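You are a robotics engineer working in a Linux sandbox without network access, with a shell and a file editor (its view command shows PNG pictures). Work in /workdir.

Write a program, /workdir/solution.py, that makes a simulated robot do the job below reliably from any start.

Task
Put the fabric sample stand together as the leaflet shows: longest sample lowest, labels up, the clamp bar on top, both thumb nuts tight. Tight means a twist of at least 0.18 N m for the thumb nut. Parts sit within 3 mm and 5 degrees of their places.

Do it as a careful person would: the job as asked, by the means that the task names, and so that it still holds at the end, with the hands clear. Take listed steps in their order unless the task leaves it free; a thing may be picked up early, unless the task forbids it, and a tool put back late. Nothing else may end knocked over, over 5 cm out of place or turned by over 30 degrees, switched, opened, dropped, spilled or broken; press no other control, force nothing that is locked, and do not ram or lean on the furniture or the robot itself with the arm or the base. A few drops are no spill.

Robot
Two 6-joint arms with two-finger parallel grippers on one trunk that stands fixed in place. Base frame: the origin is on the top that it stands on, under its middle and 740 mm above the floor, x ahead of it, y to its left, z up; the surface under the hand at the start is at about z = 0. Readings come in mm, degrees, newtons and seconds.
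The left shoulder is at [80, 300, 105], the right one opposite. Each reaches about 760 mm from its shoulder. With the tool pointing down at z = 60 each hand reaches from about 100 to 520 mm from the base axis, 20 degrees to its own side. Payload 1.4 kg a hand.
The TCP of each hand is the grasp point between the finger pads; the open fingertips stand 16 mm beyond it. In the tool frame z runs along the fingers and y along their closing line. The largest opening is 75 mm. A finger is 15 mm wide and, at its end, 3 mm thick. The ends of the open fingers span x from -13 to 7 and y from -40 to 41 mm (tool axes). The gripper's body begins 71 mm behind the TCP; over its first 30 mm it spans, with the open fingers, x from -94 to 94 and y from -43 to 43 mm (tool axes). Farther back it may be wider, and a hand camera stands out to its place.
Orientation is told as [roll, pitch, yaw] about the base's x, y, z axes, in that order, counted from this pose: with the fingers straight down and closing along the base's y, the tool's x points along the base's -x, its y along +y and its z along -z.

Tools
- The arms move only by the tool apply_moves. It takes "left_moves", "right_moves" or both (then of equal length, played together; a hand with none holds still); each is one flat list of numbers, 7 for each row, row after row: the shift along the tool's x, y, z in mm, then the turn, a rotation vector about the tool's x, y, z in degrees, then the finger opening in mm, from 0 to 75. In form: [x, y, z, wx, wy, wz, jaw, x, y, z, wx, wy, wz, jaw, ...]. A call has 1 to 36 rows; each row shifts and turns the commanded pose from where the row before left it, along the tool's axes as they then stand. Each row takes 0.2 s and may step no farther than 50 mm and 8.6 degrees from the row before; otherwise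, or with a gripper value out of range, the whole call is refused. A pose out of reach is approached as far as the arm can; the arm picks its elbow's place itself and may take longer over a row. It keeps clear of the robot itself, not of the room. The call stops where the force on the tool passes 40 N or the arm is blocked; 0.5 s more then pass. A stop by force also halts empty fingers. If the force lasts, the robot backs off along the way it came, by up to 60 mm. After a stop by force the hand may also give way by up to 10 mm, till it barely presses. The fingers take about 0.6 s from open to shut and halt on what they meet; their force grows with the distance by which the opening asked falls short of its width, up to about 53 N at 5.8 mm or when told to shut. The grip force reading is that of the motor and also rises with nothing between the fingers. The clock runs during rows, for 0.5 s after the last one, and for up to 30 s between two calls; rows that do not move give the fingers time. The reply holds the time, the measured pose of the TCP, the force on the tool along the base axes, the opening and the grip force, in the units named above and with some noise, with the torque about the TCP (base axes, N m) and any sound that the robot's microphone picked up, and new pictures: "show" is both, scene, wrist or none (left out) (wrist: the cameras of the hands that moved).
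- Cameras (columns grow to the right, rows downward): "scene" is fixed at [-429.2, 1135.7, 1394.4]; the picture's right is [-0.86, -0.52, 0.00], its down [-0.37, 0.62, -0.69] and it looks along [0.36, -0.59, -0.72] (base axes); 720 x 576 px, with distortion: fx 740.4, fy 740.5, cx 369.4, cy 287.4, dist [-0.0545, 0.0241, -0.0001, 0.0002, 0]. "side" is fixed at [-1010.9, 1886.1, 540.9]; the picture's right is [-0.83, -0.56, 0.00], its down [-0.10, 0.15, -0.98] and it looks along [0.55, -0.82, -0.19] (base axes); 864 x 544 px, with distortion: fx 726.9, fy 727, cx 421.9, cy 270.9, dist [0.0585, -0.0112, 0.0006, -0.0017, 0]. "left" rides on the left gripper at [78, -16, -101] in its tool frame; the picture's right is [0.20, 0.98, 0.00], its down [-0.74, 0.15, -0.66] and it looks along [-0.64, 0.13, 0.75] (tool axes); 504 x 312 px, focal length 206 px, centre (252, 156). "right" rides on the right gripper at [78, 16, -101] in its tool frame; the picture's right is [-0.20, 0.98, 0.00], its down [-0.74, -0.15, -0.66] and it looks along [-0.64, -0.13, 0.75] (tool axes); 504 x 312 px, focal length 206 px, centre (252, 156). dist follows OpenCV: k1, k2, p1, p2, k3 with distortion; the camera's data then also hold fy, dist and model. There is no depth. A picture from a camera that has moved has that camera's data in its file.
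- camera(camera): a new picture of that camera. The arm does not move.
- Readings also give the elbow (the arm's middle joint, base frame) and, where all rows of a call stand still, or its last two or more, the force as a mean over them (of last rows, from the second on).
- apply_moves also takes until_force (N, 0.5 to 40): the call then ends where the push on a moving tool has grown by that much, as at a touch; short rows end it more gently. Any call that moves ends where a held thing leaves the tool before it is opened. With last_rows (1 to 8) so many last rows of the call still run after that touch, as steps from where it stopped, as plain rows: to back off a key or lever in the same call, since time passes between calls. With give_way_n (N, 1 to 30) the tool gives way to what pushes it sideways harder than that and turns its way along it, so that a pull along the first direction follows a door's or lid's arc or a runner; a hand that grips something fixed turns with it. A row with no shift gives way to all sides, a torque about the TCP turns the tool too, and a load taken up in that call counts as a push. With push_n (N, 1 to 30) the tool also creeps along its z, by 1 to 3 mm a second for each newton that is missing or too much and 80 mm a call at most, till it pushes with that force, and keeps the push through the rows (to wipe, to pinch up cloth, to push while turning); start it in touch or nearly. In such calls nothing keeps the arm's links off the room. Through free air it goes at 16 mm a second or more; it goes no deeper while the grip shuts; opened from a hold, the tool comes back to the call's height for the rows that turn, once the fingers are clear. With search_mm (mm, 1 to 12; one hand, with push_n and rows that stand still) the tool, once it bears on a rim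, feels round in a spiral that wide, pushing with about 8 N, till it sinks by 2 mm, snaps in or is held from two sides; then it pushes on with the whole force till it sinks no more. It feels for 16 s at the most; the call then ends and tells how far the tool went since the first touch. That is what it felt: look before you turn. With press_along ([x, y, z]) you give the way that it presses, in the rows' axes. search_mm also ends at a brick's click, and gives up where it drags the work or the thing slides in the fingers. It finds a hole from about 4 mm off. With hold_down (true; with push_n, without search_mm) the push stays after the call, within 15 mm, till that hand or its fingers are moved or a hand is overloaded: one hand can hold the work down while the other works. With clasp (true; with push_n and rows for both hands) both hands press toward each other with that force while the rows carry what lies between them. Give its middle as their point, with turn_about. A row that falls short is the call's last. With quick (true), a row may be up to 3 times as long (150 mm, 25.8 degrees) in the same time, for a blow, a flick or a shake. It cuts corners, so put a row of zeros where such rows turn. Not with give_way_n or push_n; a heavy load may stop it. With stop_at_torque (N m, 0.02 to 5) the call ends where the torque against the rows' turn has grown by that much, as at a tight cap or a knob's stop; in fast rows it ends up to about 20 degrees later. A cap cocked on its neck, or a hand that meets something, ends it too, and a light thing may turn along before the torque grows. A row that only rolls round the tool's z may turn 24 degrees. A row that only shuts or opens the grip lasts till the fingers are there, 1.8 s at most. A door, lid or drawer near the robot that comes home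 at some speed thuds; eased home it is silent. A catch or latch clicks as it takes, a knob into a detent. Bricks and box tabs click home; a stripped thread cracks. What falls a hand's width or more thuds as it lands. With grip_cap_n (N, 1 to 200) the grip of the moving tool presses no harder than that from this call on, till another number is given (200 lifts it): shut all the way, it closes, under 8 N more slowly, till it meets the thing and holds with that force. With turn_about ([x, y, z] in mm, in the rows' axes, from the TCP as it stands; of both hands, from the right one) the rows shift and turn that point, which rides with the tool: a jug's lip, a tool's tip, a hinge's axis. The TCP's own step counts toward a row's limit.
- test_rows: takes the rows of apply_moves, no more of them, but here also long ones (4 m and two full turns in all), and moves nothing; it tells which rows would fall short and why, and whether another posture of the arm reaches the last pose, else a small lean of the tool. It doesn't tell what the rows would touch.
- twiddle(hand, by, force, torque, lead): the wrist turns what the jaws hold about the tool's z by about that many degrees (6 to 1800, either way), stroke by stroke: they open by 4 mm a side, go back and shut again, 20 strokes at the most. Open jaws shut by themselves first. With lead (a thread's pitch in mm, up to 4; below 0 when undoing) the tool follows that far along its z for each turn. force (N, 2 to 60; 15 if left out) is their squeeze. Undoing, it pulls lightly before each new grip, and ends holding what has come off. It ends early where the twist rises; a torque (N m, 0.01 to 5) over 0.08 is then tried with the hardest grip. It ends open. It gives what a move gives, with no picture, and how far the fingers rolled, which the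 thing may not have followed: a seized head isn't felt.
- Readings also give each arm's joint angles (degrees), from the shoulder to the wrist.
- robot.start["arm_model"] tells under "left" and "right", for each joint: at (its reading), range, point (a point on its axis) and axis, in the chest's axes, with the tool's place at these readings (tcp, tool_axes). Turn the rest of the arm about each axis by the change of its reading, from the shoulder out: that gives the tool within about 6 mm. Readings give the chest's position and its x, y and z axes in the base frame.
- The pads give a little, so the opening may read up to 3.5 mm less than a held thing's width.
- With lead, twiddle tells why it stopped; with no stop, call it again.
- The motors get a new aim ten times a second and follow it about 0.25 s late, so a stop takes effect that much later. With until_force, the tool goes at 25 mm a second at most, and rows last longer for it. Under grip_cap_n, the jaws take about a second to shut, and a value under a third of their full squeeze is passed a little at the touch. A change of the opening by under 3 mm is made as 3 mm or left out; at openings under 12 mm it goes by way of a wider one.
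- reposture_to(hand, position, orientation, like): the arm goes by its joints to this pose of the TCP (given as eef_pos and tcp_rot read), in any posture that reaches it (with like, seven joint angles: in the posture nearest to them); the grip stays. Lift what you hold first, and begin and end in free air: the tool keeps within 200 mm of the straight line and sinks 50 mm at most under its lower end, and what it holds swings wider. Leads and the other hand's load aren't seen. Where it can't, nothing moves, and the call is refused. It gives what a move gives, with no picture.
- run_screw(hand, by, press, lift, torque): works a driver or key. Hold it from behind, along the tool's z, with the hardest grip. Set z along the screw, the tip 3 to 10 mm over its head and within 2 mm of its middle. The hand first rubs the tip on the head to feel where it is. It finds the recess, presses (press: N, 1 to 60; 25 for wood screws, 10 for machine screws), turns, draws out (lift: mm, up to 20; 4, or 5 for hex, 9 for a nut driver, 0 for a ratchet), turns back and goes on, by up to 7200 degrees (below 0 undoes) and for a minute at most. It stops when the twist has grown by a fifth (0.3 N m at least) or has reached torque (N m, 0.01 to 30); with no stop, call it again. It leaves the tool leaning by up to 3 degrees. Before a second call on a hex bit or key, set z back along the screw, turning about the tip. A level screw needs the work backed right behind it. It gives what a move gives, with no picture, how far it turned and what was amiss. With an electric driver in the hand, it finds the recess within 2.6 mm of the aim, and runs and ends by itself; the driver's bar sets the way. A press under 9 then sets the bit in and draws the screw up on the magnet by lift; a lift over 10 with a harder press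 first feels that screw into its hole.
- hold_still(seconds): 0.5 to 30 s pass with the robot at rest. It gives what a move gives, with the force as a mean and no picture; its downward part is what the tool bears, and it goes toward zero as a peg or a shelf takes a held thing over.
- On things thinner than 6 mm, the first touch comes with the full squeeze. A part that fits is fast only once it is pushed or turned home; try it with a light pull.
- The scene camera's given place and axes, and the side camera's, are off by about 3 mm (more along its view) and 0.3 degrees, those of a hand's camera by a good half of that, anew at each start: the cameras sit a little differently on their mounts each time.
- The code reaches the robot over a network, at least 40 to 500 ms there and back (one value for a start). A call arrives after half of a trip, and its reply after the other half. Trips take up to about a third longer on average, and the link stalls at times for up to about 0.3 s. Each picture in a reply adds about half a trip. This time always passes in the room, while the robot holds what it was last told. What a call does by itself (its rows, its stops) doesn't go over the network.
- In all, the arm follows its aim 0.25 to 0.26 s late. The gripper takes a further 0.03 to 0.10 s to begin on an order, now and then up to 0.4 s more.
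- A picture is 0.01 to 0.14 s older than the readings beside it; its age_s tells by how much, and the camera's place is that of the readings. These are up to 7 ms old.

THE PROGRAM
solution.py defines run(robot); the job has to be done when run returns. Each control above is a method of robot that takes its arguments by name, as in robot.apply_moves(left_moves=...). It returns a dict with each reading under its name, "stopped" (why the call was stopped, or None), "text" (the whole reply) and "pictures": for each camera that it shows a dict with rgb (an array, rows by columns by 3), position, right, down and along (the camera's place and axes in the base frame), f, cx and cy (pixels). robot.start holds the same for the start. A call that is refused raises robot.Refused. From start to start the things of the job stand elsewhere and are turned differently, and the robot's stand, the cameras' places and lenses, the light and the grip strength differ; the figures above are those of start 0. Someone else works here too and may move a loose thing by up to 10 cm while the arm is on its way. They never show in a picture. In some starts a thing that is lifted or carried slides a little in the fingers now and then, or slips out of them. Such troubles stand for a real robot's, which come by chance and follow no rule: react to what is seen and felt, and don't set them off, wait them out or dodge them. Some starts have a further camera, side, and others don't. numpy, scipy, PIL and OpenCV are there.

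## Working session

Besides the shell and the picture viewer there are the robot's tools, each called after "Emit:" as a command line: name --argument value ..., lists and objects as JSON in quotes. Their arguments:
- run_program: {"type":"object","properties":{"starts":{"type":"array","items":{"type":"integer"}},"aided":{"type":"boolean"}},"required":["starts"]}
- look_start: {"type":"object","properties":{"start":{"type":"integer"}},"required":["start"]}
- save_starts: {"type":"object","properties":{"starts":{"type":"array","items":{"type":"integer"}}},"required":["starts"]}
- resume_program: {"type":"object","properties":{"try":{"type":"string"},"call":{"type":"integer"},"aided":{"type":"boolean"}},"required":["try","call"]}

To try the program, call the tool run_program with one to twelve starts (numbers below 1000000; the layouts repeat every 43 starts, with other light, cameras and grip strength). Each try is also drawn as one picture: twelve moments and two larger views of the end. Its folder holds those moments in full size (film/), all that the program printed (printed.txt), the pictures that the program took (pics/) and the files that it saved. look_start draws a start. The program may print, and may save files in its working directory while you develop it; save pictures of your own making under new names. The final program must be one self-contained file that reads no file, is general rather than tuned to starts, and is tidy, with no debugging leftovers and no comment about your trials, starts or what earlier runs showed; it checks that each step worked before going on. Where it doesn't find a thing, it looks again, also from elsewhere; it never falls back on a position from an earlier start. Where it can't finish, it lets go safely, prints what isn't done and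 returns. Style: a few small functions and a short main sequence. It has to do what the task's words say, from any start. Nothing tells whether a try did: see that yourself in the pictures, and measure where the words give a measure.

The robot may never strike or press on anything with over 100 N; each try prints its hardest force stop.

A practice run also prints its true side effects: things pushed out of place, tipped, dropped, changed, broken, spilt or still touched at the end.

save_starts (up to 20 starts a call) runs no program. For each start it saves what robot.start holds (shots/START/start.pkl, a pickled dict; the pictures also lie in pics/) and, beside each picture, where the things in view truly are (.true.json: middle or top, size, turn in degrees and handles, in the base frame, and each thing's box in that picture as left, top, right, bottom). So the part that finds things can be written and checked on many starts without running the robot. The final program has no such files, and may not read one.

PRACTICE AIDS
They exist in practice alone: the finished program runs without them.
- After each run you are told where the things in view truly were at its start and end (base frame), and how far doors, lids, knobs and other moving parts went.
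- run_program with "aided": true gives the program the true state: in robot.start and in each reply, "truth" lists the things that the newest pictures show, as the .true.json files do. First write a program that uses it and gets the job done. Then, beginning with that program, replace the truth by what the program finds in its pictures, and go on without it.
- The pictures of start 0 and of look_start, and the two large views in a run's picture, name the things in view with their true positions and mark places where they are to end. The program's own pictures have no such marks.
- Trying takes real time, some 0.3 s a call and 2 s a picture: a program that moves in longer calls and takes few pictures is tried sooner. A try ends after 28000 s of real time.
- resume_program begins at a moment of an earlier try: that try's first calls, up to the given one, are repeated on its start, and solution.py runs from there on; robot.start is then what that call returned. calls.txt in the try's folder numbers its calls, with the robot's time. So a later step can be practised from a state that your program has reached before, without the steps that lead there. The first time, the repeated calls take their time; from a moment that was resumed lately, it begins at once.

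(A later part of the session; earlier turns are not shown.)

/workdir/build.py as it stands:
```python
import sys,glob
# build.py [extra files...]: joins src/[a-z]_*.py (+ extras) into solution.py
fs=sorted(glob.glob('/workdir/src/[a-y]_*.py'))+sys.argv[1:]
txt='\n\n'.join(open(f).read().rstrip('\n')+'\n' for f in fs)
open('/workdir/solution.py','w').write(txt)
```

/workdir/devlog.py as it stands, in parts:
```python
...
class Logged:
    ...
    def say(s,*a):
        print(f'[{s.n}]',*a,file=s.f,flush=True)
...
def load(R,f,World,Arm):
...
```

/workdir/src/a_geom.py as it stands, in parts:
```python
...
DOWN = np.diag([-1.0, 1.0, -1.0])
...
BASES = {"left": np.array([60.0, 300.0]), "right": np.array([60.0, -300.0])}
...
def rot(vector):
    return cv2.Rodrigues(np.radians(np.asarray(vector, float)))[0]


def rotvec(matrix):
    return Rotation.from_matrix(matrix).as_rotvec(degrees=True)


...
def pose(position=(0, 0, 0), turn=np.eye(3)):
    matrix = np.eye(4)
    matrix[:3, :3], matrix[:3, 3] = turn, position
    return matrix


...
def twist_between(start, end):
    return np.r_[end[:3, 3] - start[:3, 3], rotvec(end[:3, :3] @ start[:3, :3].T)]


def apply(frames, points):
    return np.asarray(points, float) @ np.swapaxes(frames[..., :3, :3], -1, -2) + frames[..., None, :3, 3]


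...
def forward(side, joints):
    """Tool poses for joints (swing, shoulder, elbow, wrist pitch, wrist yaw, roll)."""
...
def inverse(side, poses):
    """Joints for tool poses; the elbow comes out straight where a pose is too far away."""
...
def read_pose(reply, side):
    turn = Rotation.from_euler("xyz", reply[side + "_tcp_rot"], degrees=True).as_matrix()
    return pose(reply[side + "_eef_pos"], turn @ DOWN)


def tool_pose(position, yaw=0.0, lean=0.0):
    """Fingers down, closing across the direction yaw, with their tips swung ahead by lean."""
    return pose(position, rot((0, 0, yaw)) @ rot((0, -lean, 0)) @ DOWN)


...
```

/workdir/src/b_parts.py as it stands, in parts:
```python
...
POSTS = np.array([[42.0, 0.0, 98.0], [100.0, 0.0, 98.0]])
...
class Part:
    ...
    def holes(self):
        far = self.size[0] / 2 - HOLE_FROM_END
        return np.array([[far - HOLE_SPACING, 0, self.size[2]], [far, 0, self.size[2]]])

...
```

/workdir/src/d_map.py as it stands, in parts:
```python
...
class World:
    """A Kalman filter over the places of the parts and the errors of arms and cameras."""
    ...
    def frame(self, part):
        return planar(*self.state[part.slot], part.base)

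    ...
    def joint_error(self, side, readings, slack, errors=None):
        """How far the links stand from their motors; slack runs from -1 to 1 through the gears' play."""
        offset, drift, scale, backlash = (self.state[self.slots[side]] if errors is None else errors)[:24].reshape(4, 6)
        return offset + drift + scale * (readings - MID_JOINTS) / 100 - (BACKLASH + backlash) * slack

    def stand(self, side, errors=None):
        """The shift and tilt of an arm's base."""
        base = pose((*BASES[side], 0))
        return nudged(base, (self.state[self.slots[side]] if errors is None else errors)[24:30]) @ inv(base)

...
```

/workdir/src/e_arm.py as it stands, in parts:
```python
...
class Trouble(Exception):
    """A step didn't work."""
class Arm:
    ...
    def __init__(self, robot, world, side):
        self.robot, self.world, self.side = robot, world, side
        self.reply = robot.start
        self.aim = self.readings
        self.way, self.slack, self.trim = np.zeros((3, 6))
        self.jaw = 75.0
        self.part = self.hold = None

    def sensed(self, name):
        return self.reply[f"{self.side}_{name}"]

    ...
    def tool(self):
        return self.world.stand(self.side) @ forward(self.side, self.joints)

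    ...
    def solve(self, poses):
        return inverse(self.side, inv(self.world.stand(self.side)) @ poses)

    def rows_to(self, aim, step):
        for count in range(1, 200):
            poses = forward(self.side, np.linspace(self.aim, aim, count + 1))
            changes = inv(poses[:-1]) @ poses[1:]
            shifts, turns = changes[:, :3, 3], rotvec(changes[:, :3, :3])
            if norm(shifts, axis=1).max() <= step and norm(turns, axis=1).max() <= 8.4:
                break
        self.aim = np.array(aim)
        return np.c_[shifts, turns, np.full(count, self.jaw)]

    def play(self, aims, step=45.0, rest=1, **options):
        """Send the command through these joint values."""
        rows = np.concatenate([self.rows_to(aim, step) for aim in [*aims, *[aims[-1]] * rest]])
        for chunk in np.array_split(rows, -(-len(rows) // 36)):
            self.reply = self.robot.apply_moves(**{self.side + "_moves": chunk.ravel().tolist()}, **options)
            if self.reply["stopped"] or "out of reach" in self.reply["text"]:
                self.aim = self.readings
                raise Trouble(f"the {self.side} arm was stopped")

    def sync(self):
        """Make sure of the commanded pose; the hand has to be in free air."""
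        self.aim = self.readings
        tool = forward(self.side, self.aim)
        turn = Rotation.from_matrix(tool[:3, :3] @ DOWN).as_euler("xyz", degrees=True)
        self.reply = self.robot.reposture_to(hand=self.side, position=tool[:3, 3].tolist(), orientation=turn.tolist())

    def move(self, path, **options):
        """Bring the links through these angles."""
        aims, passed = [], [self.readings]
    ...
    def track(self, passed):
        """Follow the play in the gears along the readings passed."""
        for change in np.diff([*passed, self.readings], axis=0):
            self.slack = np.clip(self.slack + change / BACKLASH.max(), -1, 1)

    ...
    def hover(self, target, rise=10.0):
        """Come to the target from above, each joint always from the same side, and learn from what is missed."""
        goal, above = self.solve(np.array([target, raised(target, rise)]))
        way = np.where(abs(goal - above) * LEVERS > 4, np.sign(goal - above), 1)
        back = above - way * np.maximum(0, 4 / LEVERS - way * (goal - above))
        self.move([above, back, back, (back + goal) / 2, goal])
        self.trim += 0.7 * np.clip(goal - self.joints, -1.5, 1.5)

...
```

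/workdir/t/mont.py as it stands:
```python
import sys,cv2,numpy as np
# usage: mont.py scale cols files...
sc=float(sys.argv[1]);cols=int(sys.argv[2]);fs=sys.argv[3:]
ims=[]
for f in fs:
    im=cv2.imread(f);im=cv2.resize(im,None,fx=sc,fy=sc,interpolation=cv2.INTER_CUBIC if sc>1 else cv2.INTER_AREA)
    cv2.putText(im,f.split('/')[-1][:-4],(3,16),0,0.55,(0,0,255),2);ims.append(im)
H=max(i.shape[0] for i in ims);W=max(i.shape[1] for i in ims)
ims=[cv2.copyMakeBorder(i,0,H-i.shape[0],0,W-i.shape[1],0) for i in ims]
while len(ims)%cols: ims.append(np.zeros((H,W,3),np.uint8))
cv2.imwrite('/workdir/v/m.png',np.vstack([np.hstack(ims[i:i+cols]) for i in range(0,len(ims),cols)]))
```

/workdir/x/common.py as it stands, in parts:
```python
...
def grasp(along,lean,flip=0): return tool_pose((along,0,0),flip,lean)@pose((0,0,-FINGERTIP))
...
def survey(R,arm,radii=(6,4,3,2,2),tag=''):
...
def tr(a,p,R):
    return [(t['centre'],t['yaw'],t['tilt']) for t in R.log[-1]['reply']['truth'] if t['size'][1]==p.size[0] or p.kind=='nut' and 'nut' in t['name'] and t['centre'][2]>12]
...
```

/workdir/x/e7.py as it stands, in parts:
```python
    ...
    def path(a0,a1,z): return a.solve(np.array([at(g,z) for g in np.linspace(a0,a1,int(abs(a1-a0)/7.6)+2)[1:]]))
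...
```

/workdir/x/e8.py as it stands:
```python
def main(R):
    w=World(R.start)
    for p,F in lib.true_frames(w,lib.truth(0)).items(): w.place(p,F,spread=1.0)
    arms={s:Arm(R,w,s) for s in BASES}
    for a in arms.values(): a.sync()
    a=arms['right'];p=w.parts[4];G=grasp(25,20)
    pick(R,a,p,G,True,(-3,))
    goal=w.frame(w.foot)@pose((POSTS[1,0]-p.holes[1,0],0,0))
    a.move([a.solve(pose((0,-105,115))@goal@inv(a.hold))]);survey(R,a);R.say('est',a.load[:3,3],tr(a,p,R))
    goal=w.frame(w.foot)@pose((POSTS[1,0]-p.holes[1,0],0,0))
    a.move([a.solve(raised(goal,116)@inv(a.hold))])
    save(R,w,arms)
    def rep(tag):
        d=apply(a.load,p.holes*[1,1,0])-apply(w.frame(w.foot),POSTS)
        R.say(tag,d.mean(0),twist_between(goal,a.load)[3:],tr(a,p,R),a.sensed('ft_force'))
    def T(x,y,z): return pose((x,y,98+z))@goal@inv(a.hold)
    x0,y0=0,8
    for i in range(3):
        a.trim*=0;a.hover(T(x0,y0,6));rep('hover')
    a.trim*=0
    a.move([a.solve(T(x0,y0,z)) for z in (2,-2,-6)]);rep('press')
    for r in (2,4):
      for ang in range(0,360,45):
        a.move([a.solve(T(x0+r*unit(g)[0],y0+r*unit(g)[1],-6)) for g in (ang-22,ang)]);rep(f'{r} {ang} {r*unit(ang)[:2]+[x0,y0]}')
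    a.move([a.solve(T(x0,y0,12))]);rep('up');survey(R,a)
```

```bash
cd /workdir && cut -c1-200 $(ls -d runs/* | tail -1)/dbg.txt | sed 's/\.0,/,/g;s/\.0\]/]/g'
```

```text
[17] liss (0, 0) land [-1.34 -0.79  3.01] end [1.71 4.05 3.97] -- [([395, 25, 101], -90, 3)] 12
[20] rast (0, 0) land [-2.41 -2.52  2.85] end [-1.58 -1.21  2.82] -- [([391, 20, 101], -89, 3)] 13
[23] peck (0, 0) land [-3.6  -1.47  2.89] end [ -0.49  -1.23 -10.84] OK [([393, 20, 87], -90, 3)] 12
[26] liss (2, 0) land [ 1.58 -1.13 -0.91] end [ 0.41 -0.89 -7.54] OK [([394, 20, 90], -90, 3)] 12
[29] rast (2, 0) land [  1.31  -1.1  -13.14] end [  0.12  -1.72 -23.04] OK [([393, 20, 76], -89, 4)] 13
[32] peck (2, 0) land [  0.45  -0.97 -13.44] end [ 0.42 -0.59 -8.25] OK [([394, 20, 91], -90, 3)] 13
[35] liss (0, 2) land [-3.14 -1.17  2.8 ] end [-0.95  5.82  3.05] -- [([391, 28, 101], -89, 3)] 13
[38] rast (0, 2) land [-2.78 -0.59  2.63] end [-0.35  2.64  2.84] -- [([393, 24, 101], -89, 3)] 12
[41] peck (0, 2) land [-2.77 -0.27  2.47] end [0.83 3.02 2.54] -- [([394, 24, 101], -90, 3)] 11
[44] liss (-2, 0) land [-6.37 -3.7   2.88] end [ 0.32 -0.48 -7.65] OK [([394, 20, 91], -90, 3)] 13
[47] rast (-2, 0) land [-5.1  -1.92  2.75] end [-6.3  -0.53  2.24] -- [([386, 21, 101], -89, 3)] 12
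[50] peck (-2, 0) land [-4.98 -2.91  2.53] end [ -1.12  -1.09 -11.01] OK [([393, 19, 88], -90, 3)] 11
[53] liss (0, -2) land [-4.17 -4.44  2.54] end [ 0.68 -1.43 -7.78] OK [([394, 19, 91], -89, 2)] 13
[56] rast (0, -2) land [-3.5  -5.16  2.55] end [-1.58 -1.9   2.62] -- [([391, 19, 101], -89, 3)] 11
[57] STOP stopped in row 3 (right hand): the force on the tool passed its limit at 40 N (the readings are from after the stop); the commanded pose is now the measured one clock: 175.6
left_eef_pos: [398, 294.2, 127.5]
left_tcp_rot: [-0.6, 0.1, 0.1]
left_ft_force: [-0.2, 0.6, -0.1]
left_moment: [0, 0.01, 0.03]
left_width: 75.0
left_finger_force: 0.0
left_joint angles: [0.6, 25, 0, 73.5, 81.7, 89.4, 0.7]
left_elbow: [191.1, 299.1, 343.8]
right_eef_pos: [413.9, 
```

```bash
cd /workdir && cat > x/e9.py <<'E'
import time
def main(R):
    w,arms,_=load(R,'018_start0_14',World,Arm)
    a=arms['right'];p=a.part
    goal=w.frame(w.foot)@pose((POSTS[1,0]-p.holes[1,0],0,0))
    def D(): return (apply(a.load,p.holes*[1,1,0])-apply(w.frame(w.foot),POSTS)).mean(0)-[.2,-1,0]
    def T(x,y,z): return pose((x+.2,y-1,98+z))@goal@inv(a.hold)
    t=np.arange(1,25)
    pats={
     'a':np.c_[t/5*np.cos(t*.6),t/5*np.sin(t*.6),np.where(t%4<2,-7,0)],
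     'b':np.c_[(1.5+t/6)*np.cos(t*.7),(1.5+t/6)*np.sin(t*.7),np.where(t%2,-7,1)],
     'c':np.c_[(1.5+t/6)*np.cos(t*.7),(1.5+t/6)*np.sin(t*.7),0*t-2],
    }
    offs=[(0,0),(1.5,0),(0,1.5),(-1.5,0),(0,-1.5),(2,2),(-2,2),(2,-2),(-2,-2)]
    a.trim*=0
    for o in offs:
      for k,P in pats.items():
        t0=time.time()
        for i in range(3):
            old=a.trim.copy();a.hover(T(*o,9));a.trim=old+(a.trim-old)*[.7,0,.7,.7,.7,.7];d0=D()
            if norm(d0[:2]-o)<1.2: break
        lever=norm(a.tool[:2,3]-BASES['right'])-20;sh=np.eye(6)[1]*np.degrees(1/lever)
        start=a.readings
        a.play([start+a.trim+sh*(d0[2]+4+6.5)],step=5,rest=2);a.track([start]);d1=D();d2=d1
        if d1[2]>-3:
            a.move([a.solve(T(*(o+q[:2]),9))+sh*(9-q[2]) for q in P]+[a.solve(T(*o,9))+sh*19]);d2=D()
        t1=tr(a,p,R)
        a.move([a.solve(T(*o,18))],rest=2)
        R.say(k,o,i,'hov',d0,'land',d1,'end',d2,'OK' if d2[2]<-3 else '--',t1[0][0],round(time.time()-t0))
    survey(R,a)
E
python3 build.py x/common.py x/e9.py
```

```text
(no output)
```

Emit:
resume_program --try "018_start0" --call 14 --aided true

```text
start 0: the program ran to its end; ended at 344 s after 122 calls; force stops 0; side effects: samples yellow is still touched; picture: runs/020_start0/film.png
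truly, at the start (base frame, mm): fabric sample middle [326.0, -241.0, 4.0], turned -90.0 degrees; fabric sample middle [351.0, 142.0, 4.0], turned -87.0 degrees; fabric sample middle [382.0, 447.0, 4.0], turned 46.0 degrees; fabric sample middle [361.0, -112.0, 4.0], turned -113.0 degrees; fabric sample middle [425.0, 258.0, 4.0], turned -91.0 degrees; fabric sample middle [448.0, -393.0, 4.0], turned -140.0 degrees; fabric sample middle [239.0, -382.0, 4.0], turned 53.0 degrees; clamp bar middle [121.0, -56.0, 5.0], turned 132.0 degrees; thumb nut middle [84.0, 121.0, 9.0], turned -24.0 degrees; thumb nut middle [500.0, -70.0, 9.0], turned -24.0 degrees; sample stand foot middle [365.0, 20.0, 49.0], turned -90.0 degrees; sample stand leaflet middle [662.0, 22.0, 133.0], turned -90.0 degrees
truly, at the end (base frame, mm): fabric sample middle [326.0, -241.0, 4.0], turned -90.0 degrees; fabric sample middle [351.0, 142.0, 4.0], turned -87.0 degrees; fabric sample middle [382.0, 447.0, 4.0], turned 46.0 degrees; fabric sample middle [389.0, 18.0, 126.0], turned -89.0 degrees; fabric sample middle [425.0, 258.0, 4.0], turned -91.0 degrees; fabric sample middle [448.0, -393.0, 4.0], turned -140.0 degrees; fabric sample middle [239.0, -382.0, 4.0], turned 53.0 degrees; clamp bar middle [121.0, -56.0, 5.0], turned 132.0 degrees; thumb nut middle [84.0, 121.0, 9.0], turned -24.0 degrees; thumb nut middle [500.0, -70.0, 9.0], turned -24.0 degrees; sample stand foot middle [365.0, 20.0, 49.0], turned -90.0 degrees; sample stand leaflet middle [662.0, 22.0, 133.0], turned -90.0 degrees
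```

```bash
cd /workdir && cut -c1-200 $(ls -d runs/* | tail -1)/dbg.txt | sed 's/\.0,/,/g;s/\.0\]/]/g'
```

```text
[19] a (0, 0) 1 hov [-0.39  0.51 -1.2 ] land [-0.44  0.34 -2.47] end [ -0.52  -0.61 -17.43] OK [393, 20, 81] 11
[25] b (0, 0) 2 hov [-0.76  0.04  3.56] land [-0.99  0.18  2.85] end [-1.71  0.79 -2.62] -- [393, 21, 97] 14
[31] c (0, 0) 2 hov [-0.41  0.13 11.57] land [-0.05  0.41  2.85] end [-2.45  3.65  2.21] -- [391, 25, 102] 15
[37] a (1.5, 0) 2 hov [ 2.63 -0.21 16.28] land [ 2.52 -0.46  7.11] end [0.59 3.43 2.17] -- [394, 24, 102] 13
[41] b (1.5, 0) 0 hov [2.52 0.2  5.58] land [3.14 0.55 2.56] end [1.5  1.44 2.37] -- [396, 21, 102] 10
[45] c (1.5, 0) 0 hov [ 1.53 -0.18  4.68] land [1.8  0.1  2.37] end [-0.74  4.49  2.02] -- [392, 26, 102] 9
[50] a (0, 1.5) 1 hov [-0.73  0.84  5.9 ] land [-0.54  0.83  4.33] end [-0.14  4.09  2.49] -- [393, 24, 102] 11
[54] b (0, 1.5) 0 hov [0.34 1.13 8.6 ] land [0.87 2.18 7.89] end [-3.79  5.19  3.25] -- [389, 26, 103] 9
[58] c (0, 1.5) 0 hov [-0.73  2.05 13.95] land [0.32 3.32 7.22] end [-3.85  3.52  2.09] -- [389, 25, 102] 10
[62] a (-1.5, 0) 0 hov [-0.92  0.27 11.16] land [-0.73  0.53  4.77] end [-3.04  2.96  4.92] -- [390, 24, 104] 10
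[67] b (-1.5, 0) 1 hov [-1.63 -0.77  8.32] land [-2.49 -1.65  3.44] end [-4.05  4.58  2.08] -- [389, 25, 102] 10
[71] c (-1.5, 0) 0 hov [-1.    0.08  9.67] land [-2.43  0.3   4.67] end [-4.34  3.57  2.17] -- [390, 23, 101] 8
[75] a (0, -1.5) 0 hov [-1.1  -1.84  6.45] land [-0.66 -0.44  5.68] end [-2.47  3.    2.48] -- [390, 24, 102] 8
[79] b (0, -1.5) 0 hov [ 0.23 -0.86 10.01] land [-0.42 -0.23  4.85] end [-2.39  0.73  1.96] -- [392, 21, 101] 8
[83] c (0, -1.5) 0 hov [-0.25 -1.67  6.21] land [-0.28 -1.32  3.36] end [-0.92  4.04  2.05] -- [392, 25, 102] 9
[87] a (2, 2) 0 hov [2.65 2.28 9.94] land [2.64 2.24 6.1 ] end [1.61 2.1  2.29] -- [396, 22, 102] 8
[91] b (2, 2) 0 hov [1.04 1.37 8.6 ] land [0.94 1.14 5.7 ] end [0.05 4.99 2.09] -- [395, 25, 102] 8
[96] c (2, 2) 1 hov [ 2.01  2.03 16.14] land [ 2.25  2.34 11.15] end [-1.2   5.34  3.26] -- [392, 26, 103] 10
[100] a (-2, 2) 0 hov [-1.55  2.15 14.22] land [-1.87  2.28  9.09] end [-5.08  5.12  2.44] -- [388, 26, 102] 8
[106] b (-2, 2) 2 hov [-1.82  2.23 14.26] land [-2.71  1.53  7.06] end [-2.41  4.16  2.23] -- [391, 25, 102] 13
[110] c (-2, 2) 0 hov [-0.99  1.96  9.45] land [-1.16  1.54  6.89] end [-4.63  4.31  2.19] -- [388, 26, 102] 9
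[114] a (2, -2) 0 hov [ 1.64 -3.05 10.05] land [ 1.12 -3.45  5.3 ] end [ 1.23 -1.3  -5.01] OK [394, 20, 94] 12
[118] b (2, -2) 0 hov [ 2.02 -2.63 12.86] land [ 1.93 -2.83  9.53] end [-0.8  -0.77  1.  ] -- [393, 20, 101] 9
[122] c (2, -2) 0 hov [ 1.33 -1.66 11.64] land [ 2.41 -0.76  8.71] end [0.84 0.16 3.23] -- [394, 21, 103] 12
[126] a (-2, -2) 0 hov [-1.17 -1.49 14.04] land [-1.09 -1.34 12.04] end [-2.04 -1.74  5.6 ] -- [391, 19, 104] 10
[131] b (-2, -2) 1 hov [-1.2  -2.29 18.45] land [-2.68 -2.83 10.21] end [-5.9  -0.95  4.83] -- [388, 19, 105] 10
[135] c (-2, -2) 0 hov [-2.64 -1.38 14.26] land [-4.7  -1.96  7.53] end [-3.7   1.01  4.78] -- [390, 21, 104] 10
[136] hold change [-0.75 -0.86  0.43  0.34 -0.84  0.79] (37, np.float64(0.972972972972973))
[136] tool change [-1.65  1.1  -0.23 -0.04 -0.02  0.21] [('foot', 19, 1.0), ('navy', 40, 1.0), ('teal', 35, 1.0), ('red ', 40, 0.5), ('seco', 7, 0.57)]
```

```bash
cd /workdir && cat > t/fr.py <<'E'
import sys;sys.path.insert(0,'/workdir')
from lib import *
L=pickle.load(open(f'runs/{sys.argv[1]}/log.pkl','rb'))
d=pickle.load(open(f'ck/{sys.argv[2]}.pkl','rb'))
C=forward('right',d['arms']['right']['aim']);q0=inverse('right',read_pose(L[0]['reply'],'right'));c0=d['arms']['right']['aim']
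for e in L[1:]:
    if e['name']!='apply_moves': continue
    rows=np.array(e['kw']['right_moves']).reshape(-1,7)
    for r in rows: C=C@pose(r[:3],rot(r[3:6]))
    T=read_pose(e['reply'],'right');q=inverse('right',T);c=inverse('right',C)
    if e['n']<45 or e['n']>112: print(e['n'],len(rows),'dq',q-q0,'cmd-q',c-q,twist_between(T,C)[:3],e['reply']['right_ft_force'])
    q0=q;c0=c
E
python3 t/fr.py 020_start0 018_start0_14
```

```text
15 6 dq [-0.47 -1.68  5.94 -3.18 -0.18  0.01] cmd-q [ 0.56 -2.4   2.31 -1.98  0.87  0.52] [-3.81  5.94  9.41] [3.0, 2.0, 1.5]
16 6 dq [ 0.35 -1.18  3.39 -2.36  0.21 -0.39] cmd-q [ 0.34 -1.22 -0.34 -0.21  0.73  0.79] [-2.27  4.12 11.29] [1.6, 3.4, 0.4]
17 7 dq [-0.04  0.13  0.09 -0.04 -0.06  0.09] cmd-q [ 0.16  1.04 -0.09  0.04  0.08 -0.13] [-0.91  1.34 -7.95] [-0.9, -0.9, 0.0]
18 26 dq [-0.32  2.35 -1.08  0.74  0.29  0.09] cmd-q [-0.03 -1.31 -0.09 -0.32  0.45  0.69] [ 0.51  1.41 10.95] [0.3, 1.1, -0.8]
19 3 dq [ 0.36 -0.72 -4.58  3.35 -0.53  0.13] cmd-q [ 0.31 -0.46 -3.77  2.34 -0.85  0.57] [-0.76 -1.08 19.58] [0.4, -0.8, -1.5]
20 6 dq [-0.1  -1.38  3.65 -2.37 -0.17 -0.17] cmd-q [ 0.42 -1.59  0.84 -1.3   1.15  0.73] [-2.68  6.42  9.21] [2.5, 2.4, 1.8]
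21 6 dq [ 0.29 -0.73  2.38 -1.84  0.24 -0.23] cmd-q [ 0.16 -0.86 -1.44  0.29  1.1   0.96] [-1.25  4.33 13.15] [1.5, 2.2, 1.0]
22 6 dq [-0.25 -0.1  -0.72  0.46  0.38  0.42] cmd-q [ 0.29 -0.76 -1.46  0.49  0.79  0.65] [-2.03  4.1  12.39] [2.0, 2.0, 0.0]
23 7 dq [-0.01  0.29 -0.33  0.22  0.1   0.16] cmd-q [ 0.04  1.47 -1.03  0.63  0.06 -0.17] [-0.02  0.81 -7.45] [-1.1, -1.6, 0.1]
24 26 dq [ 0.2   0.95 -0.53  0.41 -0.45 -0.67] cmd-q [ 0.11  2.23 -2.65  1.91  1.02 -0.6 ] [-3.04  2.92 -6.95] [-2.5, -2.9, -1.8]
25 3 dq [-0.37  0.11 -5.27  4.07  0.49 -0.15] cmd-q [-0.24  2.26 -4.3   2.25  0.53 -0.44] [ 1.62  1.25 -0.16] [-2.2, -1.7, -1.7]
26 6 dq [ 0.16 -2.1   6.77 -4.8  -0.05  0.72] cmd-q [ 0.31 -0.01 -2.82  1.03  0.58  0.5 ] [-0.61  4.99 12.4 ] [2.1, 2.2, 1.2]
27 6 dq [ 0.02  0.28 -1.92  1.26 -0.15 -0.41] cmd-q [ 0.31 -0.29 -1.63  0.26  0.57  0.78] [-0.7   4.59  9.56] [3.0, 1.5, 0.3]
28 6 dq [ 0.03  0.51 -0.62  0.08 -0.12  0.07] cmd-q [ 0.29 -0.81 -1.1   0.06  0.6   0.78] [-1.19  4.02 11.38] [1.4, 1.9, 1.0]
29 8 dq [-0.01  1.16 -0.11 -0.05 -0.08  0.06] cmd-q [ 0.05  1.61 -1.87  1.08 -0.04 -0.07] [ 0.36  0.85 -4.92] [-2.3, -1.6, -2.4]
30 26 dq [ 0.29 -0.45  0.94 -0.68  0.55 -0.4 ] cmd-q [-0.    2.72 -3.06  2.23  0.1  -0.5 ] [-0.69  0.13 -8.94] [-1.5, -1.9, -0.9]
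31 3 dq [-0.41  0.75 -6.82  4.88 -0.98  0.53] cmd-q [-0.31  2.11 -3.17  1.75 -0.74  0.64] [ 3.97 -3.31 -3.45] [-2.2, -1.8, -0.9]
32 6 dq [ 0.22 -0.63  5.22 -3.92  0.32 -0.07] cmd-q [ 0.06 -1.02 -1.25  0.14  0.79  0.83] [-0.3   2.97 13.67] [3.4, 2.5, 0.8]
33 6 dq [-0.37 -0.16  0.75 -0.37  0.21  0.02] cmd-q [ 0.31 -0.86 -1.96  0.46  0.66  0.85] [-1.03  4.66 15.51] [2.9, 2.5, 0.7]
34 6 dq [ 0.03 -0.11 -2.03  0.97 -0.05  0.24] cmd-q [ 0.35 -0.75 -0.26 -0.38  0.69  0.64] [-1.98  4.47  7.26] [1.3, 1.7, 1.0]
35 8 dq [-0.01  0.75  0.76 -0.43 -0.02  0.05] cmd-q [ 0.06  2.59 -2.36  1.2  -0.04 -0.07] [  0.96   1.5  -10.78] [-1.0, -0.2, -0.1]
36 26 dq [ 0.07  0.96 -0.83  0.3   0.59 -0.14] cmd-q [-0.36 -0.09  0.48 -0.6   0.13  0.65] [ 2.67 -1.64 -1.21] [1.4, 2.4, 4.7]
37 3 dq [-0.16  0.02 -3.55  2.73 -0.8   0.4 ] cmd-q [-0.2   2.18 -4.83  3.   -0.9   0.26] [ 2.59 -3.73  2.7 ] [1.0, 1.9, 0.8]
38 6 dq [ 0.13 -0.86  4.41 -3.13  0.32 -0.39] cmd-q [ 0.38 -1.62 -0.38 -0.19  0.61  0.64] [-2.53  4.   14.78] [2.5, 1.7, 1.0]
39 8 dq [-0.09  0.23  0.36 -0.4  -0.07  0.04] cmd-q [ 0.18  1.78 -1.68  1.1  -0.03 -0.1 ] [-0.8   1.24 -7.19] [-2.5, -2.5, -1.2]
40 26 dq [ 0.26 -0.1   0.19  0.05 -0.27 -0.57] cmd-q [ 0.25  2.47 -1.99  1.7   0.9  -0.54] [ -4.32   2.86 -11.84] [-2.0, -2.3, 0.4]
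41 3 dq [-0.33  0.13 -2.23  2.47  0.14  0.7 ] cmd-q [-0.14  2.78 -7.27  3.94  0.77  0.43] [0.73 1.87 7.93] [-0.4, -0.8, -1.0]
42 6 dq [ 0.34 -0.12  1.64 -1.85 -0.2  -0.35] cmd-q [ 0.23 -1.76 -0.06 -0.54  0.97  0.78] [-1.96  4.17 14.45] [2.7, 2.3, 0.6]
43 8 dq [ 0.02 -0.25  1.03 -0.79 -0.01  0.27] cmd-q [ 0.02  2.15 -2.05  1.27  0.07 -0.29] [ 0.1   0.86 -8.6 ] [-1.7, -2.6, -0.6]
44 26 dq [ 0.28 -0.43  0.9  -0.78  0.71 -0.65] cmd-q [-0.12  3.15 -3.02  2.43  0.42 -0.47] [ -1.4   -0.61 -12.77] [-1.7, -1.5, 1.2]
113 26 dq [ 0.08  2.39 -2.08  1.06 -0.18 -0.28] cmd-q [-0.32 -0.28 -2.02  0.34  1.04  0.84] [ 2.71  2.39 11.02] [1.9, 2.4, -0.1]
114 3 dq [-0.17  0.01 -6.24  4.02  0.37  0.37] cmd-q [-0.16  1.67 -4.    2.31  0.67  0.48] [-0.18  0.29  3.06] [0.3, 0.8, 0.4]
115 6 dq [ 0.15 -2.22  6.29 -3.98 -0.25 -0.16] cmd-q [ 0.41 -0.47 -2.07  0.3   0.92  0.63] [-1.35  6.69 12.93] [3.2, 1.6, 0.2]
116 7 dq [-0.04  0.05  0.68 -0.41 -0.07  0.06] cmd-q [ 0.18  2.88 -3.44  1.57  0.22 -0.12] [ 1.    4.   -8.32] [-1.4, -1.2, -0.8]
117 26 dq [ 0.32  0.75  0.53 -0.18  0.32 -0.63] cmd-q [ 0.15  2.97 -4.57  2.44  0.68 -0.51] [-0.29  4.67 -4.41] [-2.6, -2.2, -1.4]
118 3 dq [-0.36  0.36 -6.39  4.06 -0.54  0.48] cmd-q [-0.21  2.73 -5.08  2.77 -0.61  0.68] [ 3.48 -2.08 -0.5 ] [-1.7, -1.9, 0.1]
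119 6 dq [ 0.16 -1.65  6.38 -4.29  0.42  0.03] cmd-q [ 0.34  0.02 -3.23  1.06  0.8   0.63] [-0.69  6.1  13.99] [2.3, 1.8, 1.8]
120 7 dq [-0.04  1.02 -1.16  0.45 -0.07  0.06] cmd-q [ 0.16  1.75 -2.15  1.05  0.17 -0.15] [ 0.08  2.75 -4.86] [-1.2, -0.1, 0.7]
121 26 dq [ 0.24  0.77 -0.23  0.31 -0.02 -0.61] cmd-q [ 0.12  2.47 -3.73  2.25  0.84 -0.51] [-1.64  3.67 -4.17] [-1.8, -2.9, -0.9]
122 3 dq [-0.29  0.26 -4.77  3.78  0.05  0.44] cmd-q [-0.31  2.33 -5.86  2.85  0.79  0.73] [2.14 1.13 5.67] [-1.1, -1.6, -1.5]
123 6 dq [ 0.26 -3.05  7.42 -4.99  0.11 -0.19] cmd-q [ 0.49 -0.47 -2.32  0.7   0.6   0.57] [-1.87  5.87 14.04] [2.6, 2.7, 1.9]
124 8 dq [-0.01  0.27  0.04 -0.06 -0.14  0.04] cmd-q [ 0.18  2.82 -3.18  1.56  0.12 -0.17] [ 0.84  3.56 -8.76] [-1.9, -2.3, -1.3]
125 26 dq [ 0.01  0.78 -0.09  0.3  -0.36 -0.24] cmd-q [-0.16  0.86 -2.11  0.46  0.98  0.73] [1.94 3.42 2.26] [1.6, 3.6, 0.0]
126 3 dq [-0.06  0.1  -4.23  3.34  0.12  0.14] cmd-q [-0.11  2.21 -5.06  2.58  0.86  0.6 ] [0.75 2.48 3.6 ] [-1.7, -1.4, -1.4]
127 6 dq [ 0.03 -1.87  5.52 -3.97  0.07 -0.04] cmd-q [ 0.58  0.24 -3.39  1.09  0.79  0.63] [-1.56  7.92 13.09] [2.9, 3.0, 0.3]
128 6 dq [ 0.02  0.6  -2.04  1.05  0.15 -0.02] cmd-q [ 0.63 -0.36 -1.79  0.23  0.67  0.65] [-2.42  7.25 10.94] [2.4, 1.3, 1.3]
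129 8 dq [ 0.07  0.29  1.37 -0.59 -0.15  0.06] cmd-q [ 0.25  3.36 -4.4   1.96  0.12 -0.17] [ 1.78  5.16 -7.73] [-1.3, -1.7, -1.1]
130 26 dq [ 0.42  0.14  0.89 -0.35 -0.15 -0.28] cmd-q [ 0.2   3.46 -4.84  2.46  0.93 -0.78] [-0.29  6.51 -6.92] [-2.2, -2.8, -2.0]
131 3 dq [-0.48  0.48 -5.77  3.4  -0.14 -0.15] cmd-q [-0.03  2.57 -4.91  2.92 -0.76 -0.62] [ 2.42 -0.68  0.3 ] [1.1, 1.0, -0.3]
132 6 dq [ 0.24 -0.97  4.57 -3.05  0.28  0.31] cmd-q [ 0.44 -0.3  -2.3   0.5   0.79  0.73] [-1.34  6.52 12.64] [2.6, 1.8, 0.2]
133 7 dq [ 0.1  -0.02  1.5  -0.6  -0.24 -0.03] cmd-q [ 0.15  3.14 -4.49  1.93  0.24 -0.04] [ 2.38  5.08 -5.52] [-1.9, -0.9, -0.8]
134 26 dq [ 0.06  1.33 -1.75  0.61  0.57 -0.27] cmd-q [ 0.22  2.63 -3.34  2.07  0.49 -0.6 ] [-1.49  3.61 -6.89] [-1.3, -1.4, -1.3]
135 3 dq [-0.3  -0.   -5.34  3.95 -0.75  0.58] cmd-q [-0.2   2.23 -3.85  1.97 -0.58  0.5 ] [ 3.84 -1.35 -1.3 ] [-2.2, -1.3, -1.1]
```

```bash
cd /workdir
python3 - <<'E'
import sys;sys.path.insert(0,'/workdir')
from lib import *
print('elbow/wristpitch at z=110, foot y=20 left arm / y=-30 right arm ')
for off in (58,30,10,-10,-30,-50):
    s=''
    for lean in (10,15,20,24,28,32):
        q=inverse('left',tool_pose((407+off,20,110),0,lean)@pose((0,0,-16)));s+=f'  {lean}: {q[2]:3.0f}/{q[3]:2.0f}'
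    print(f'{off:4d}',s)
print('nut far post radial')
for d in (440,470,492):
    s=''
    for lean in (10,15,20,24,28,32):
        q=inverse('left',tool_pose((60+d,300,114),0,lean)@pose((0,0,-16)));s+=f'  {lean}: {q[2]:3.0f}/{q[3]:2.0f}'
    print(d,s)
E
```

```text
elbow/wristpitch at z=110, foot y=20 left arm / y=-30 right arm 
  58   10:  14/97  15:  14/94  20:  35/80  24:  48/71  28:  57/63  32:  65/56
  30   10:  14/99  15:  37/84  20:  51/74  24:  60/67  28:  67/61  32:  73/54
  10   10:  35/89  15:  49/79  20:  59/71  24:  66/65  28:  72/59  32:  78/54
 -10   10:  47/84  15:  57/76  20:  66/69  24:  72/64  28:  77/58  32:  83/53
 -30   10:  56/80  15:  64/74  20:  71/67  24:  77/63  28:  82/58  32:  86/53
 -50   10:  63/78  15:  70/72  20:  76/66  24:  81/62  28:  85/58  32:  90/53
nut far post radial
440   10:  45/83  15:  58/73  20:  69/63  24:  76/56  28:  83/50  32:  90/43
470   10:  14/97  15:  39/80  20:  55/68  24:  65/60  28:  73/53  32:  81/45
492   10:  14/96  15:  14/92  20:  41/74  24:  54/64  28:  64/56  32:  73/48
```

```bash
cd /workdir && python3 - <<'E'
s=open('src/e_arm.py').read()
old=s[s.index('    def rows_to('):s.index('    def sync(')]
new='''    def rows_to(self, aim, step):
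        """Rows that take the command to these joints, rounded as the robot rounds them."""
        for count in range(1, 200):
            poses = forward(self.side, np.linspace(self.aim, aim, count + 1))
            changes = inv(poses[:-1]) @ poses[1:]
            if norm(changes[:, :3, 3], axis=1).max() <= step and norm(rotvec(changes[:, :3, :3]), axis=1).max() <= 8.4:
                break
        self.aim, rows = np.array(aim), []
        for target in poses[1:]:
            change = inv(self.command) @ target
            shift, turn = change[:3, 3].round(1), rotvec(change[:3, :3]).round(2)
            self.command = self.command @ pose(shift, rot(turn))
            rows.append([*shift, *turn, self.jaw])
        return np.array(rows)

    def restart(self):
        self.aim, self.command = self.readings, read_pose(self.reply, self.side)

    def play(self, aims, step=45.0, rest=1, **options):
        """Send the command through these joint values."""
        rows = np.concatenate([self.rows_to(aim, step) for aim in [*aims, *[aims[-1]] * rest]])
        for chunk in np.array_split(rows, -(-len(rows) // 36)):
            self.reply = self.robot.apply_moves(**{self.side + "_moves": chunk.ravel().tolist()}, **options)
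            if self.reply["stopped"] or "out of reach" in self.reply["text"]:
                self.restart()
                raise Trouble(f"the {self.side} arm was stopped")

'''
s=s.replace(old,new)
s=s.replace('''        self.aim = self.readings
        tool = forward(self.side, self.aim)
        turn = Rotation.from_matrix(tool[:3, :3] @ DOWN).as_euler("xyz", degrees=True)
        self.reply = self.robot.reposture_to(hand=self.side, position=tool[:3, 3].tolist(), orientation=turn.tolist())
''','''        self.restart()
        self.reply = self.robot.reposture_to(hand=self.side, position=self.sensed("eef_pos"),
                                             orientation=self.sensed("tcp_rot"))
''')
s=s.replace('''        self.aim = self.readings
        self.way, self.slack''','''        self.restart()
        self.way, self.slack''')
open('src/e_arm.py','w').write(s)
s=open('x/e8.py').read()
s=s[:s.index('    def rep(tag)')].replace('grasp(25,20)','grasp(3,24)')
s+=open('x/e9.py').read().split("goal=w.frame(w.foot)@pose((POSTS[1,0]-p.holes[1,0],0,0))\n")[1]
s=s.replace("-[.2,-1,0]","").replace("x+.2,y-1,","x,y,")
open('x/e10.py','w').write('import time\n'+s)
E
python3 build.py x/common.py x/e10.py
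```

```text
(no output)
```

Emit:
run_program --starts '[0]' --aided true

```text
start 0: the program ran to its end; ended at 331 s after 137 calls; force stops 0; side effects: samples yellow is still touched; picture: runs/021_start0/film.png
truly, at the start (base frame, mm): fabric sample middle [326.0, -241.0, 4.0], turned -90.0 degrees; fabric sample middle [351.0, 142.0, 4.0], turned -87.0 degrees; fabric sample middle [382.0, 447.0, 4.0], turned 46.0 degrees; fabric sample middle [361.0, -112.0, 4.0], turned -113.0 degrees; fabric sample middle [425.0, 258.0, 4.0], turned -91.0 degrees; fabric sample middle [448.0, -393.0, 4.0], turned -140.0 degrees; fabric sample middle [239.0, -382.0, 4.0], turned 53.0 degrees; clamp bar middle [121.0, -56.0, 5.0], turned 132.0 degrees; thumb nut middle [84.0, 121.0, 9.0], turned -24.0 degrees; thumb nut middle [500.0, -70.0, 9.0], turned -24.0 degrees; sample stand foot middle [365.0, 20.0, 49.0], turned -90.0 degrees; sample stand leaflet middle [662.0, 22.0, 133.0], turned -90.0 degrees
truly, at the end (base frame, mm): fabric sample middle [326.0, -241.0, 4.0], turned -90.0 degrees; fabric sample middle [351.0, 142.0, 4.0], turned -87.0 degrees; fabric sample middle [382.0, 447.0, 4.0], turned 46.0 degrees; fabric sample middle [393.0, 19.0, 112.0], turned -90.0 degrees; fabric sample middle [425.0, 258.0, 4.0], turned -91.0 degrees; fabric sample middle [448.0, -393.0, 4.0], turned -140.0 degrees; fabric sample middle [239.0, -382.0, 4.0], turned 53.0 degrees; clamp bar middle [121.0, -56.0, 5.0], turned 132.0 degrees; thumb nut middle [84.0, 121.0, 9.0], turned -24.0 degrees; thumb nut middle [500.0, -70.0, 9.0], turned -24.0 degrees; sample stand foot middle [365.0, 20.0, 49.0], turned -90.0 degrees; sample stand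 leaflet middle [662.0, 22.0, 133.0], turned -90.0 degrees
```

```bash
cd /workdir && cut -c1-160 $(ls -d runs/* | tail -1)/dbg.txt | sed 's/\.0,/,/g;s/\.0\]/]/g'
```

```text
[4] tool change [-5.39  0.79  2.12  0.21  0.14  0.11] [('foot', 49, 0.88), ('navy', 108, 0.99), ('yell', 51, 1.0), ('beig', 64, 0.94), ('grey', 31, 0.
[6] tool change [ 0.33 -1.   -0.37 -0.07 -0.27 -0.23] [('foot', 41, 0.98), ('navy', 71, 0.99), ('yell', 63, 1.0), ('beig', 17, 0.71), ('grey', 12, 0.8
[7] hover [-0.67 -0.29  0.81  0.16 -0.16 -0.07]
[8] down -3 [-1.34 -0.72  4.29 -0.04  0.16  0.12] [-2.3, -0.5, 9.8]
[9] grip 48.8 52.9 [-0.54 -0.72  4.38 -0.15 -0.12  0.52]
[10] hold change [-2.    0.47 -0.25  0.66 -0.5   0.28] (41, np.float64(1.0))
[10] tool change [ 0.35 -1.04  0.63 -0.21 -0.01  0.05] [('foot', 43, 0.91), ('navy', 54, 1.0), ('beig', 38, 0.89), ('seco', 6, 1.0)]
[13] hold change [-0.32 -0.18  0.25 -0.55  0.14  0.17] (42, np.float64(1.0))
[13] tool change [-0.18 -0.89 -0.43  0.02  0.2  -0.07] [('foot', 56, 0.93), ('navy', 65, 0.98), ('teal', 26, 1.0), ('beig', 82, 0.87)]
[13] est [390.28 -85.05 110.5 ] [([392, -84, 113], -90, 2)]
[14] saved /workdir/ck/021_start0_14.pkl
[18] a (0, 0) 0 hov [0.36 0.22 8.77] land [ 0.07 -0.33  2.77] end [1.27 0.81 2.17] -- [397, 22, 102] 7
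[23] b (0, 0) 1 hov [-0.04  0.84  4.9 ] land [-0.45  1.66  2.39] end [2.64 3.79 2.12] -- [399, 25, 102] 8
[27] c (0, 0) 0 hov [0.06 0.15 3.81] land [0.3  0.42 2.37] end [-0.43  2.57  1.52] -- [396, 24, 102] 7
[31] a (1.5, 0) 0 hov [ 1.45 -1.11  3.41] land [2.71 0.48 2.45] end [1.5  1.76 2.16] -- [396, 24, 102] 8
[35] b (1.5, 0) 0 hov [ 0.82 -0.76  3.61] land [1.33 0.64 2.41] end [3.13 5.03 2.32] -- [399, 27, 102] 7
[41] c (1.5, 0) 2 hov [1.47 0.57 5.37] land [1.39 1.01 2.26] end [0.27 3.4  1.74] -- [396, 25, 102] 9
[45] a (0, 1.5) 0 hov [1.02 1.17 4.15] land [1.04 2.56 2.37] end [0.17 3.75 2.16] -- [396, 25, 102] 7
[51] b (0, 1.5) 2 hov [0.65 3.58 7.66] land [0.88 4.03 2.4 ] end [0.32 5.56 1.91] -- [397, 27, 101] 9
[57] c (0, 1.5) 2 hov [ 0.71  1.54 10.27] land [0.1  1.57 2.06] end [-1.19  4.88  1.78] -- [394, 26, 101] 9
[61] a (-1.5, 0) 0 hov [-0.99  0.31  4.12] land [-1.02  0.59  2.26] end [-1.34  2.89  2.25] -- [393, 25, 102] 7
[65] b (-1.5, 0) 0 hov [-0.91 -0.24  5.62] land [-1.47 -0.11 -2.25] end [-3.52 -0.62 -9.13] OK [393, 21, 91] 7
[69] c (-1.5, 0) 0 hov [-1.38  0.23  3.41] land [-1.91  0.84  1.89] end [-3.27  2.92  1.61] -- [393, 24, 101] 7
[73] a (0, -1.5) 0 hov [-0.81 -1.24  3.36] land [-1.68 -2.35 -1.33] end [-0.68 -1.47 -7.22] OK [394, 21, 93] 7
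[77] b (0, -1.5) 0 hov [-0.29 -0.49  3.92] land [ 0.08 -0.41  2.33] end [-3.23 -0.97 -9.33] OK [393, 21, 91] 7
[80] c (0, -1.5) 0 hov [-0.72 -2.34  3.29] land [-1.26 -2.06 -4.26] end [-1.26 -2.06 -4.26] OK [394, 19, 95] 3
[84] a (2, 2) 0 hov [2.63 2.53 7.04] land [2.85 3.   2.11] end [2.2  5.97 2.17] -- [397, 28, 102] 7
[89] b (2, 2) 1 hov [1.63 2.37 6.68] land [1.29 2.41 2.08] end [5.55 4.19 2.68] -- [402, 25, 102] 9
[94] c (2, 2) 1 hov [1.68 3.   5.65] land [1.71 4.13 2.57] end [1.41 4.96 2.03] -- [398, 26, 101] 8
[100] a (-2, 2) 2 hov [-3.44  3.22  4.16] land [-3.42  3.9   2.2 ] end [-0.73  4.62  2.49] -- [394, 27, 101] 9
[106] b (-2, 2) 2 hov [-2.03  0.18  3.49] land [-2.22  0.18  1.48] end [-1.15  5.94  1.64] -- [395, 28, 101] 10
[110] c (-2, 2) 0 hov [-0.8   2.01  3.43] land [-0.79  3.72  2.08] end [-2.55  5.37  1.62] -- [393, 27, 101] 7
[114] a (2, -2) 0 hov [ 2.11 -2.57  3.65] land [ 2.32 -2.04  2.36] end [1.08 2.63 2.13] -- [396, 25, 102] 7
[118] b (2, -2) 0 hov [ 1.63 -2.03  4.75] land [ 1.54 -1.    2.37] end [2.27 1.89 1.97] -- [398, 24, 102] 7
[123] c (2, -2) 1 hov [ 2.51 -2.07  3.58] land [ 3.03 -1.34  2.31] end [0.73 1.91 1.77] -- [397, 23, 102] 8
[129] a (-2, -2) 2 hov [-1.46 -1.18  3.22] land [-1.77 -0.95  0.74] end [-2.51 -1.29 -3.44] OK [393, 21, 96] 9
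[133] b (-2, -2) 1 hov [-2.09 -1.08  9.13] land [-2.19 -0.97 -4.24] end [-2.19 -0.97 -4.24] OK [393, 21, 95] 5
[136] c (-2, -2) 0 hov [-1.96 -2.36  3.66] land [-1.51 -2.36 -3.89] end [-1.51 -2.36 -3.89] OK [394, 20, 96] 3
[137] hold change [ 0.42  0.32  0.07  0.03 -1.23 -0.1 ] (42, np.float64(1.0))
[137] tool change [ 0.    0.14 -1.67 -0.13  0.07 -0.  ] [('foot', 23, 1.0), ('navy', 42, 0.98), ('teal', 44, 0.98), ('red ', 47, 0.47), ('seco', 9, 1.
```

```bash
cd /workdir && cat > t/q2.py <<'E'
import sys;sys.path.insert(0,'/workdir')
from lib import *
LL=pickle.load(open('runs/021_start0/log.pkl','rb'));L={e.get('n'):e for e in LL}
d=pickle.load(open('ck/021_start0_14.pkl','rb'))
w=World(LL[0]['reply']);w.state=d['state'];A=d['arms']['right'];p=w.parts[4]
print(w.state[w.slots['right']].reshape(6,6));print('foot',w.state[w.foot.slot])
C=np.array(list(product((-93.5,93.5),(-25,25),(0,8))))
for n in (9,10,11,12,13,14,15,16,19,20,24,25,80,133,136,137):
    e=L[n]
    if e['name']=='camera': e=dict(L[n-1])
    q=inverse('right',read_pose(e['reply'],'right'));T=w.stand('right')@forward('right',q+w.joint_error('right',q,np.zeros(6)))@A['hold']
    t=[t for t in L[n]['reply']['truth'] if t['size'][1]==187]
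    if t:t=t[0];Z=apply(T,C)[:,2];print(n,'est',apply(T,[[0,0,4]])[0],rotvec(T[:3,:3]),Z.min().round(1),Z.max().round(1),'true',t['centre'],t['yaw'],t['tilt'],t['foot_top_z'],t['size'])
E
python3 t/q2.py
```

```text
[[-0.04 -0.16  0.33  0.36  0.71 -0.12]
 [-0.02 -0.    0.02  0.01  0.01 -0.03]
 [ 0.06 -0.05  0.08  0.09  0.01 -0.03]
 [-0.05 -0.02 -0.   -0.03  0.07 -0.06]
 [-0.37 -0.63  0.01 -0.23 -0.8  -0.  ]
 [ 0.95 -0.65 -0.26 -0.14 -0.01  0.04]]
foot [364.64  21.2    0.2 ]
9 est [ 357.95 -113.11    4.53] [  0.13   0.14 -21.9 ] 0.2 8.8 true [360.0, -114.0, 4.0] -113.0 1 [0.0, 9.0] [50.0, 187.0, 8.0]
10 est [ 357.95 -113.11    4.53] [  0.13   0.14 -21.9 ] 0.2 8.8 true [360.0, -114.0, 4.0] -113.0 1 [0.0, 9.0] [50.0, 187.0, 8.0]
11 est [ 357.36 -112.    111.27] [  0.17   0.85 -21.74] 105.9 116.7 true [360.0, -112.0, 110.0] -112.0 1 [104.0, 115.0] [50.0, 187.0, 8.0]
12 est [390.43 -85.05 114.41] [-0.61  1.14 -0.06] 108.3 120.5 true [392.0, -84.0, 113.0] -90.0 2 [107.0, 119.0] [50.0, 187.0, 8.0]
13 est [390.43 -85.05 114.41] [-0.61  1.14 -0.06] 108.3 120.5 true [392.0, -84.0, 113.0] -90.0 2 [107.0, 119.0] [50.0, 187.0, 8.0]
14 est [390.58  21.1  117.48] [-0.3   0.36  0.62] 112.8 122.2 true [392.0, 22.0, 115.0] -90.0 1 [110.0, 120.0] [50.0, 187.0, 8.0]
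15 est [392.56  22.33 110.8 ] [-0.03  0.36  0.45] 106.2 115.4 true [396.0, 22.0, 107.0] -90.0 1 [102.0, 112.0] [50.0, 187.0, 8.0]
16 est [392.83  21.26 105.02] [-0.58  0.76  0.4 ] 99.5 110.5 true [396.0, 22.0, 102.0] -90.0 2 [97.0, 108.0] [50.0, 187.0, 8.0]
19 est [392.1   20.05 105.9 ] [-0.94  0.45  0.13] 100.7 111.1 true [396.0, 19.0, 102.0] -91.0 2 [97.0, 107.0] [50.0, 187.0, 8.0]
20 est [392.19  22.84 107.1 ] [0.06 0.76 0.58] 101.8 112.4 true [395.0, 22.0, 103.0] -90.0 1 [98.0, 108.0] [50.0, 187.0, 8.0]
24 est [392.27  22.38 105.8 ] [-0.49  0.56  0.34] 100.7 110.9 true [396.0, 22.0, 102.0] -90.0 2 [97.0, 107.0] [50.0, 187.0, 8.0]
25 est [392.99  22.12 104.51] [-0.67  0.56  0.36] 99.3 109.7 true [396.0, 22.0, 102.0] -90.0 2 [97.0, 107.0] [50.0, 187.0, 8.0]
80 est [392.6   19.58 114.94] [-0.39  0.76  0.48] 109.5 120.3 true [394.0, 21.0, 111.0] -90.0 2 [106.0, 116.0] [50.0, 187.0, 8.0]
133 est [391.27  19.23 113.3 ] [-0.48  0.56  0.34] 108.2 118.4 true [393.0, 20.0, 109.0] -90.0 2 [103.0, 115.0] [50.0, 187.0, 8.0]
136 est [390.48  19.85 116.4 ] [-0.49  0.76  0.64] 111.0 121.9 true [394.0, 19.0, 112.0] -90.0 2 [107.0, 118.0] [50.0, 187.0, 8.0]
137 est [390.48  19.85 116.4 ] [-0.49  0.76  0.64] 111.0 121.9 true [393.0, 19.0, 112.0] -90.0 2 [107.0, 118.0] [50.0, 187.0, 8.0]
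```

```bash
cd /workdir && python3 t/mont.py 0.9 2 runs/021_start0/d013.png runs/021_start0/d137.png
```

```text
(no output)
```

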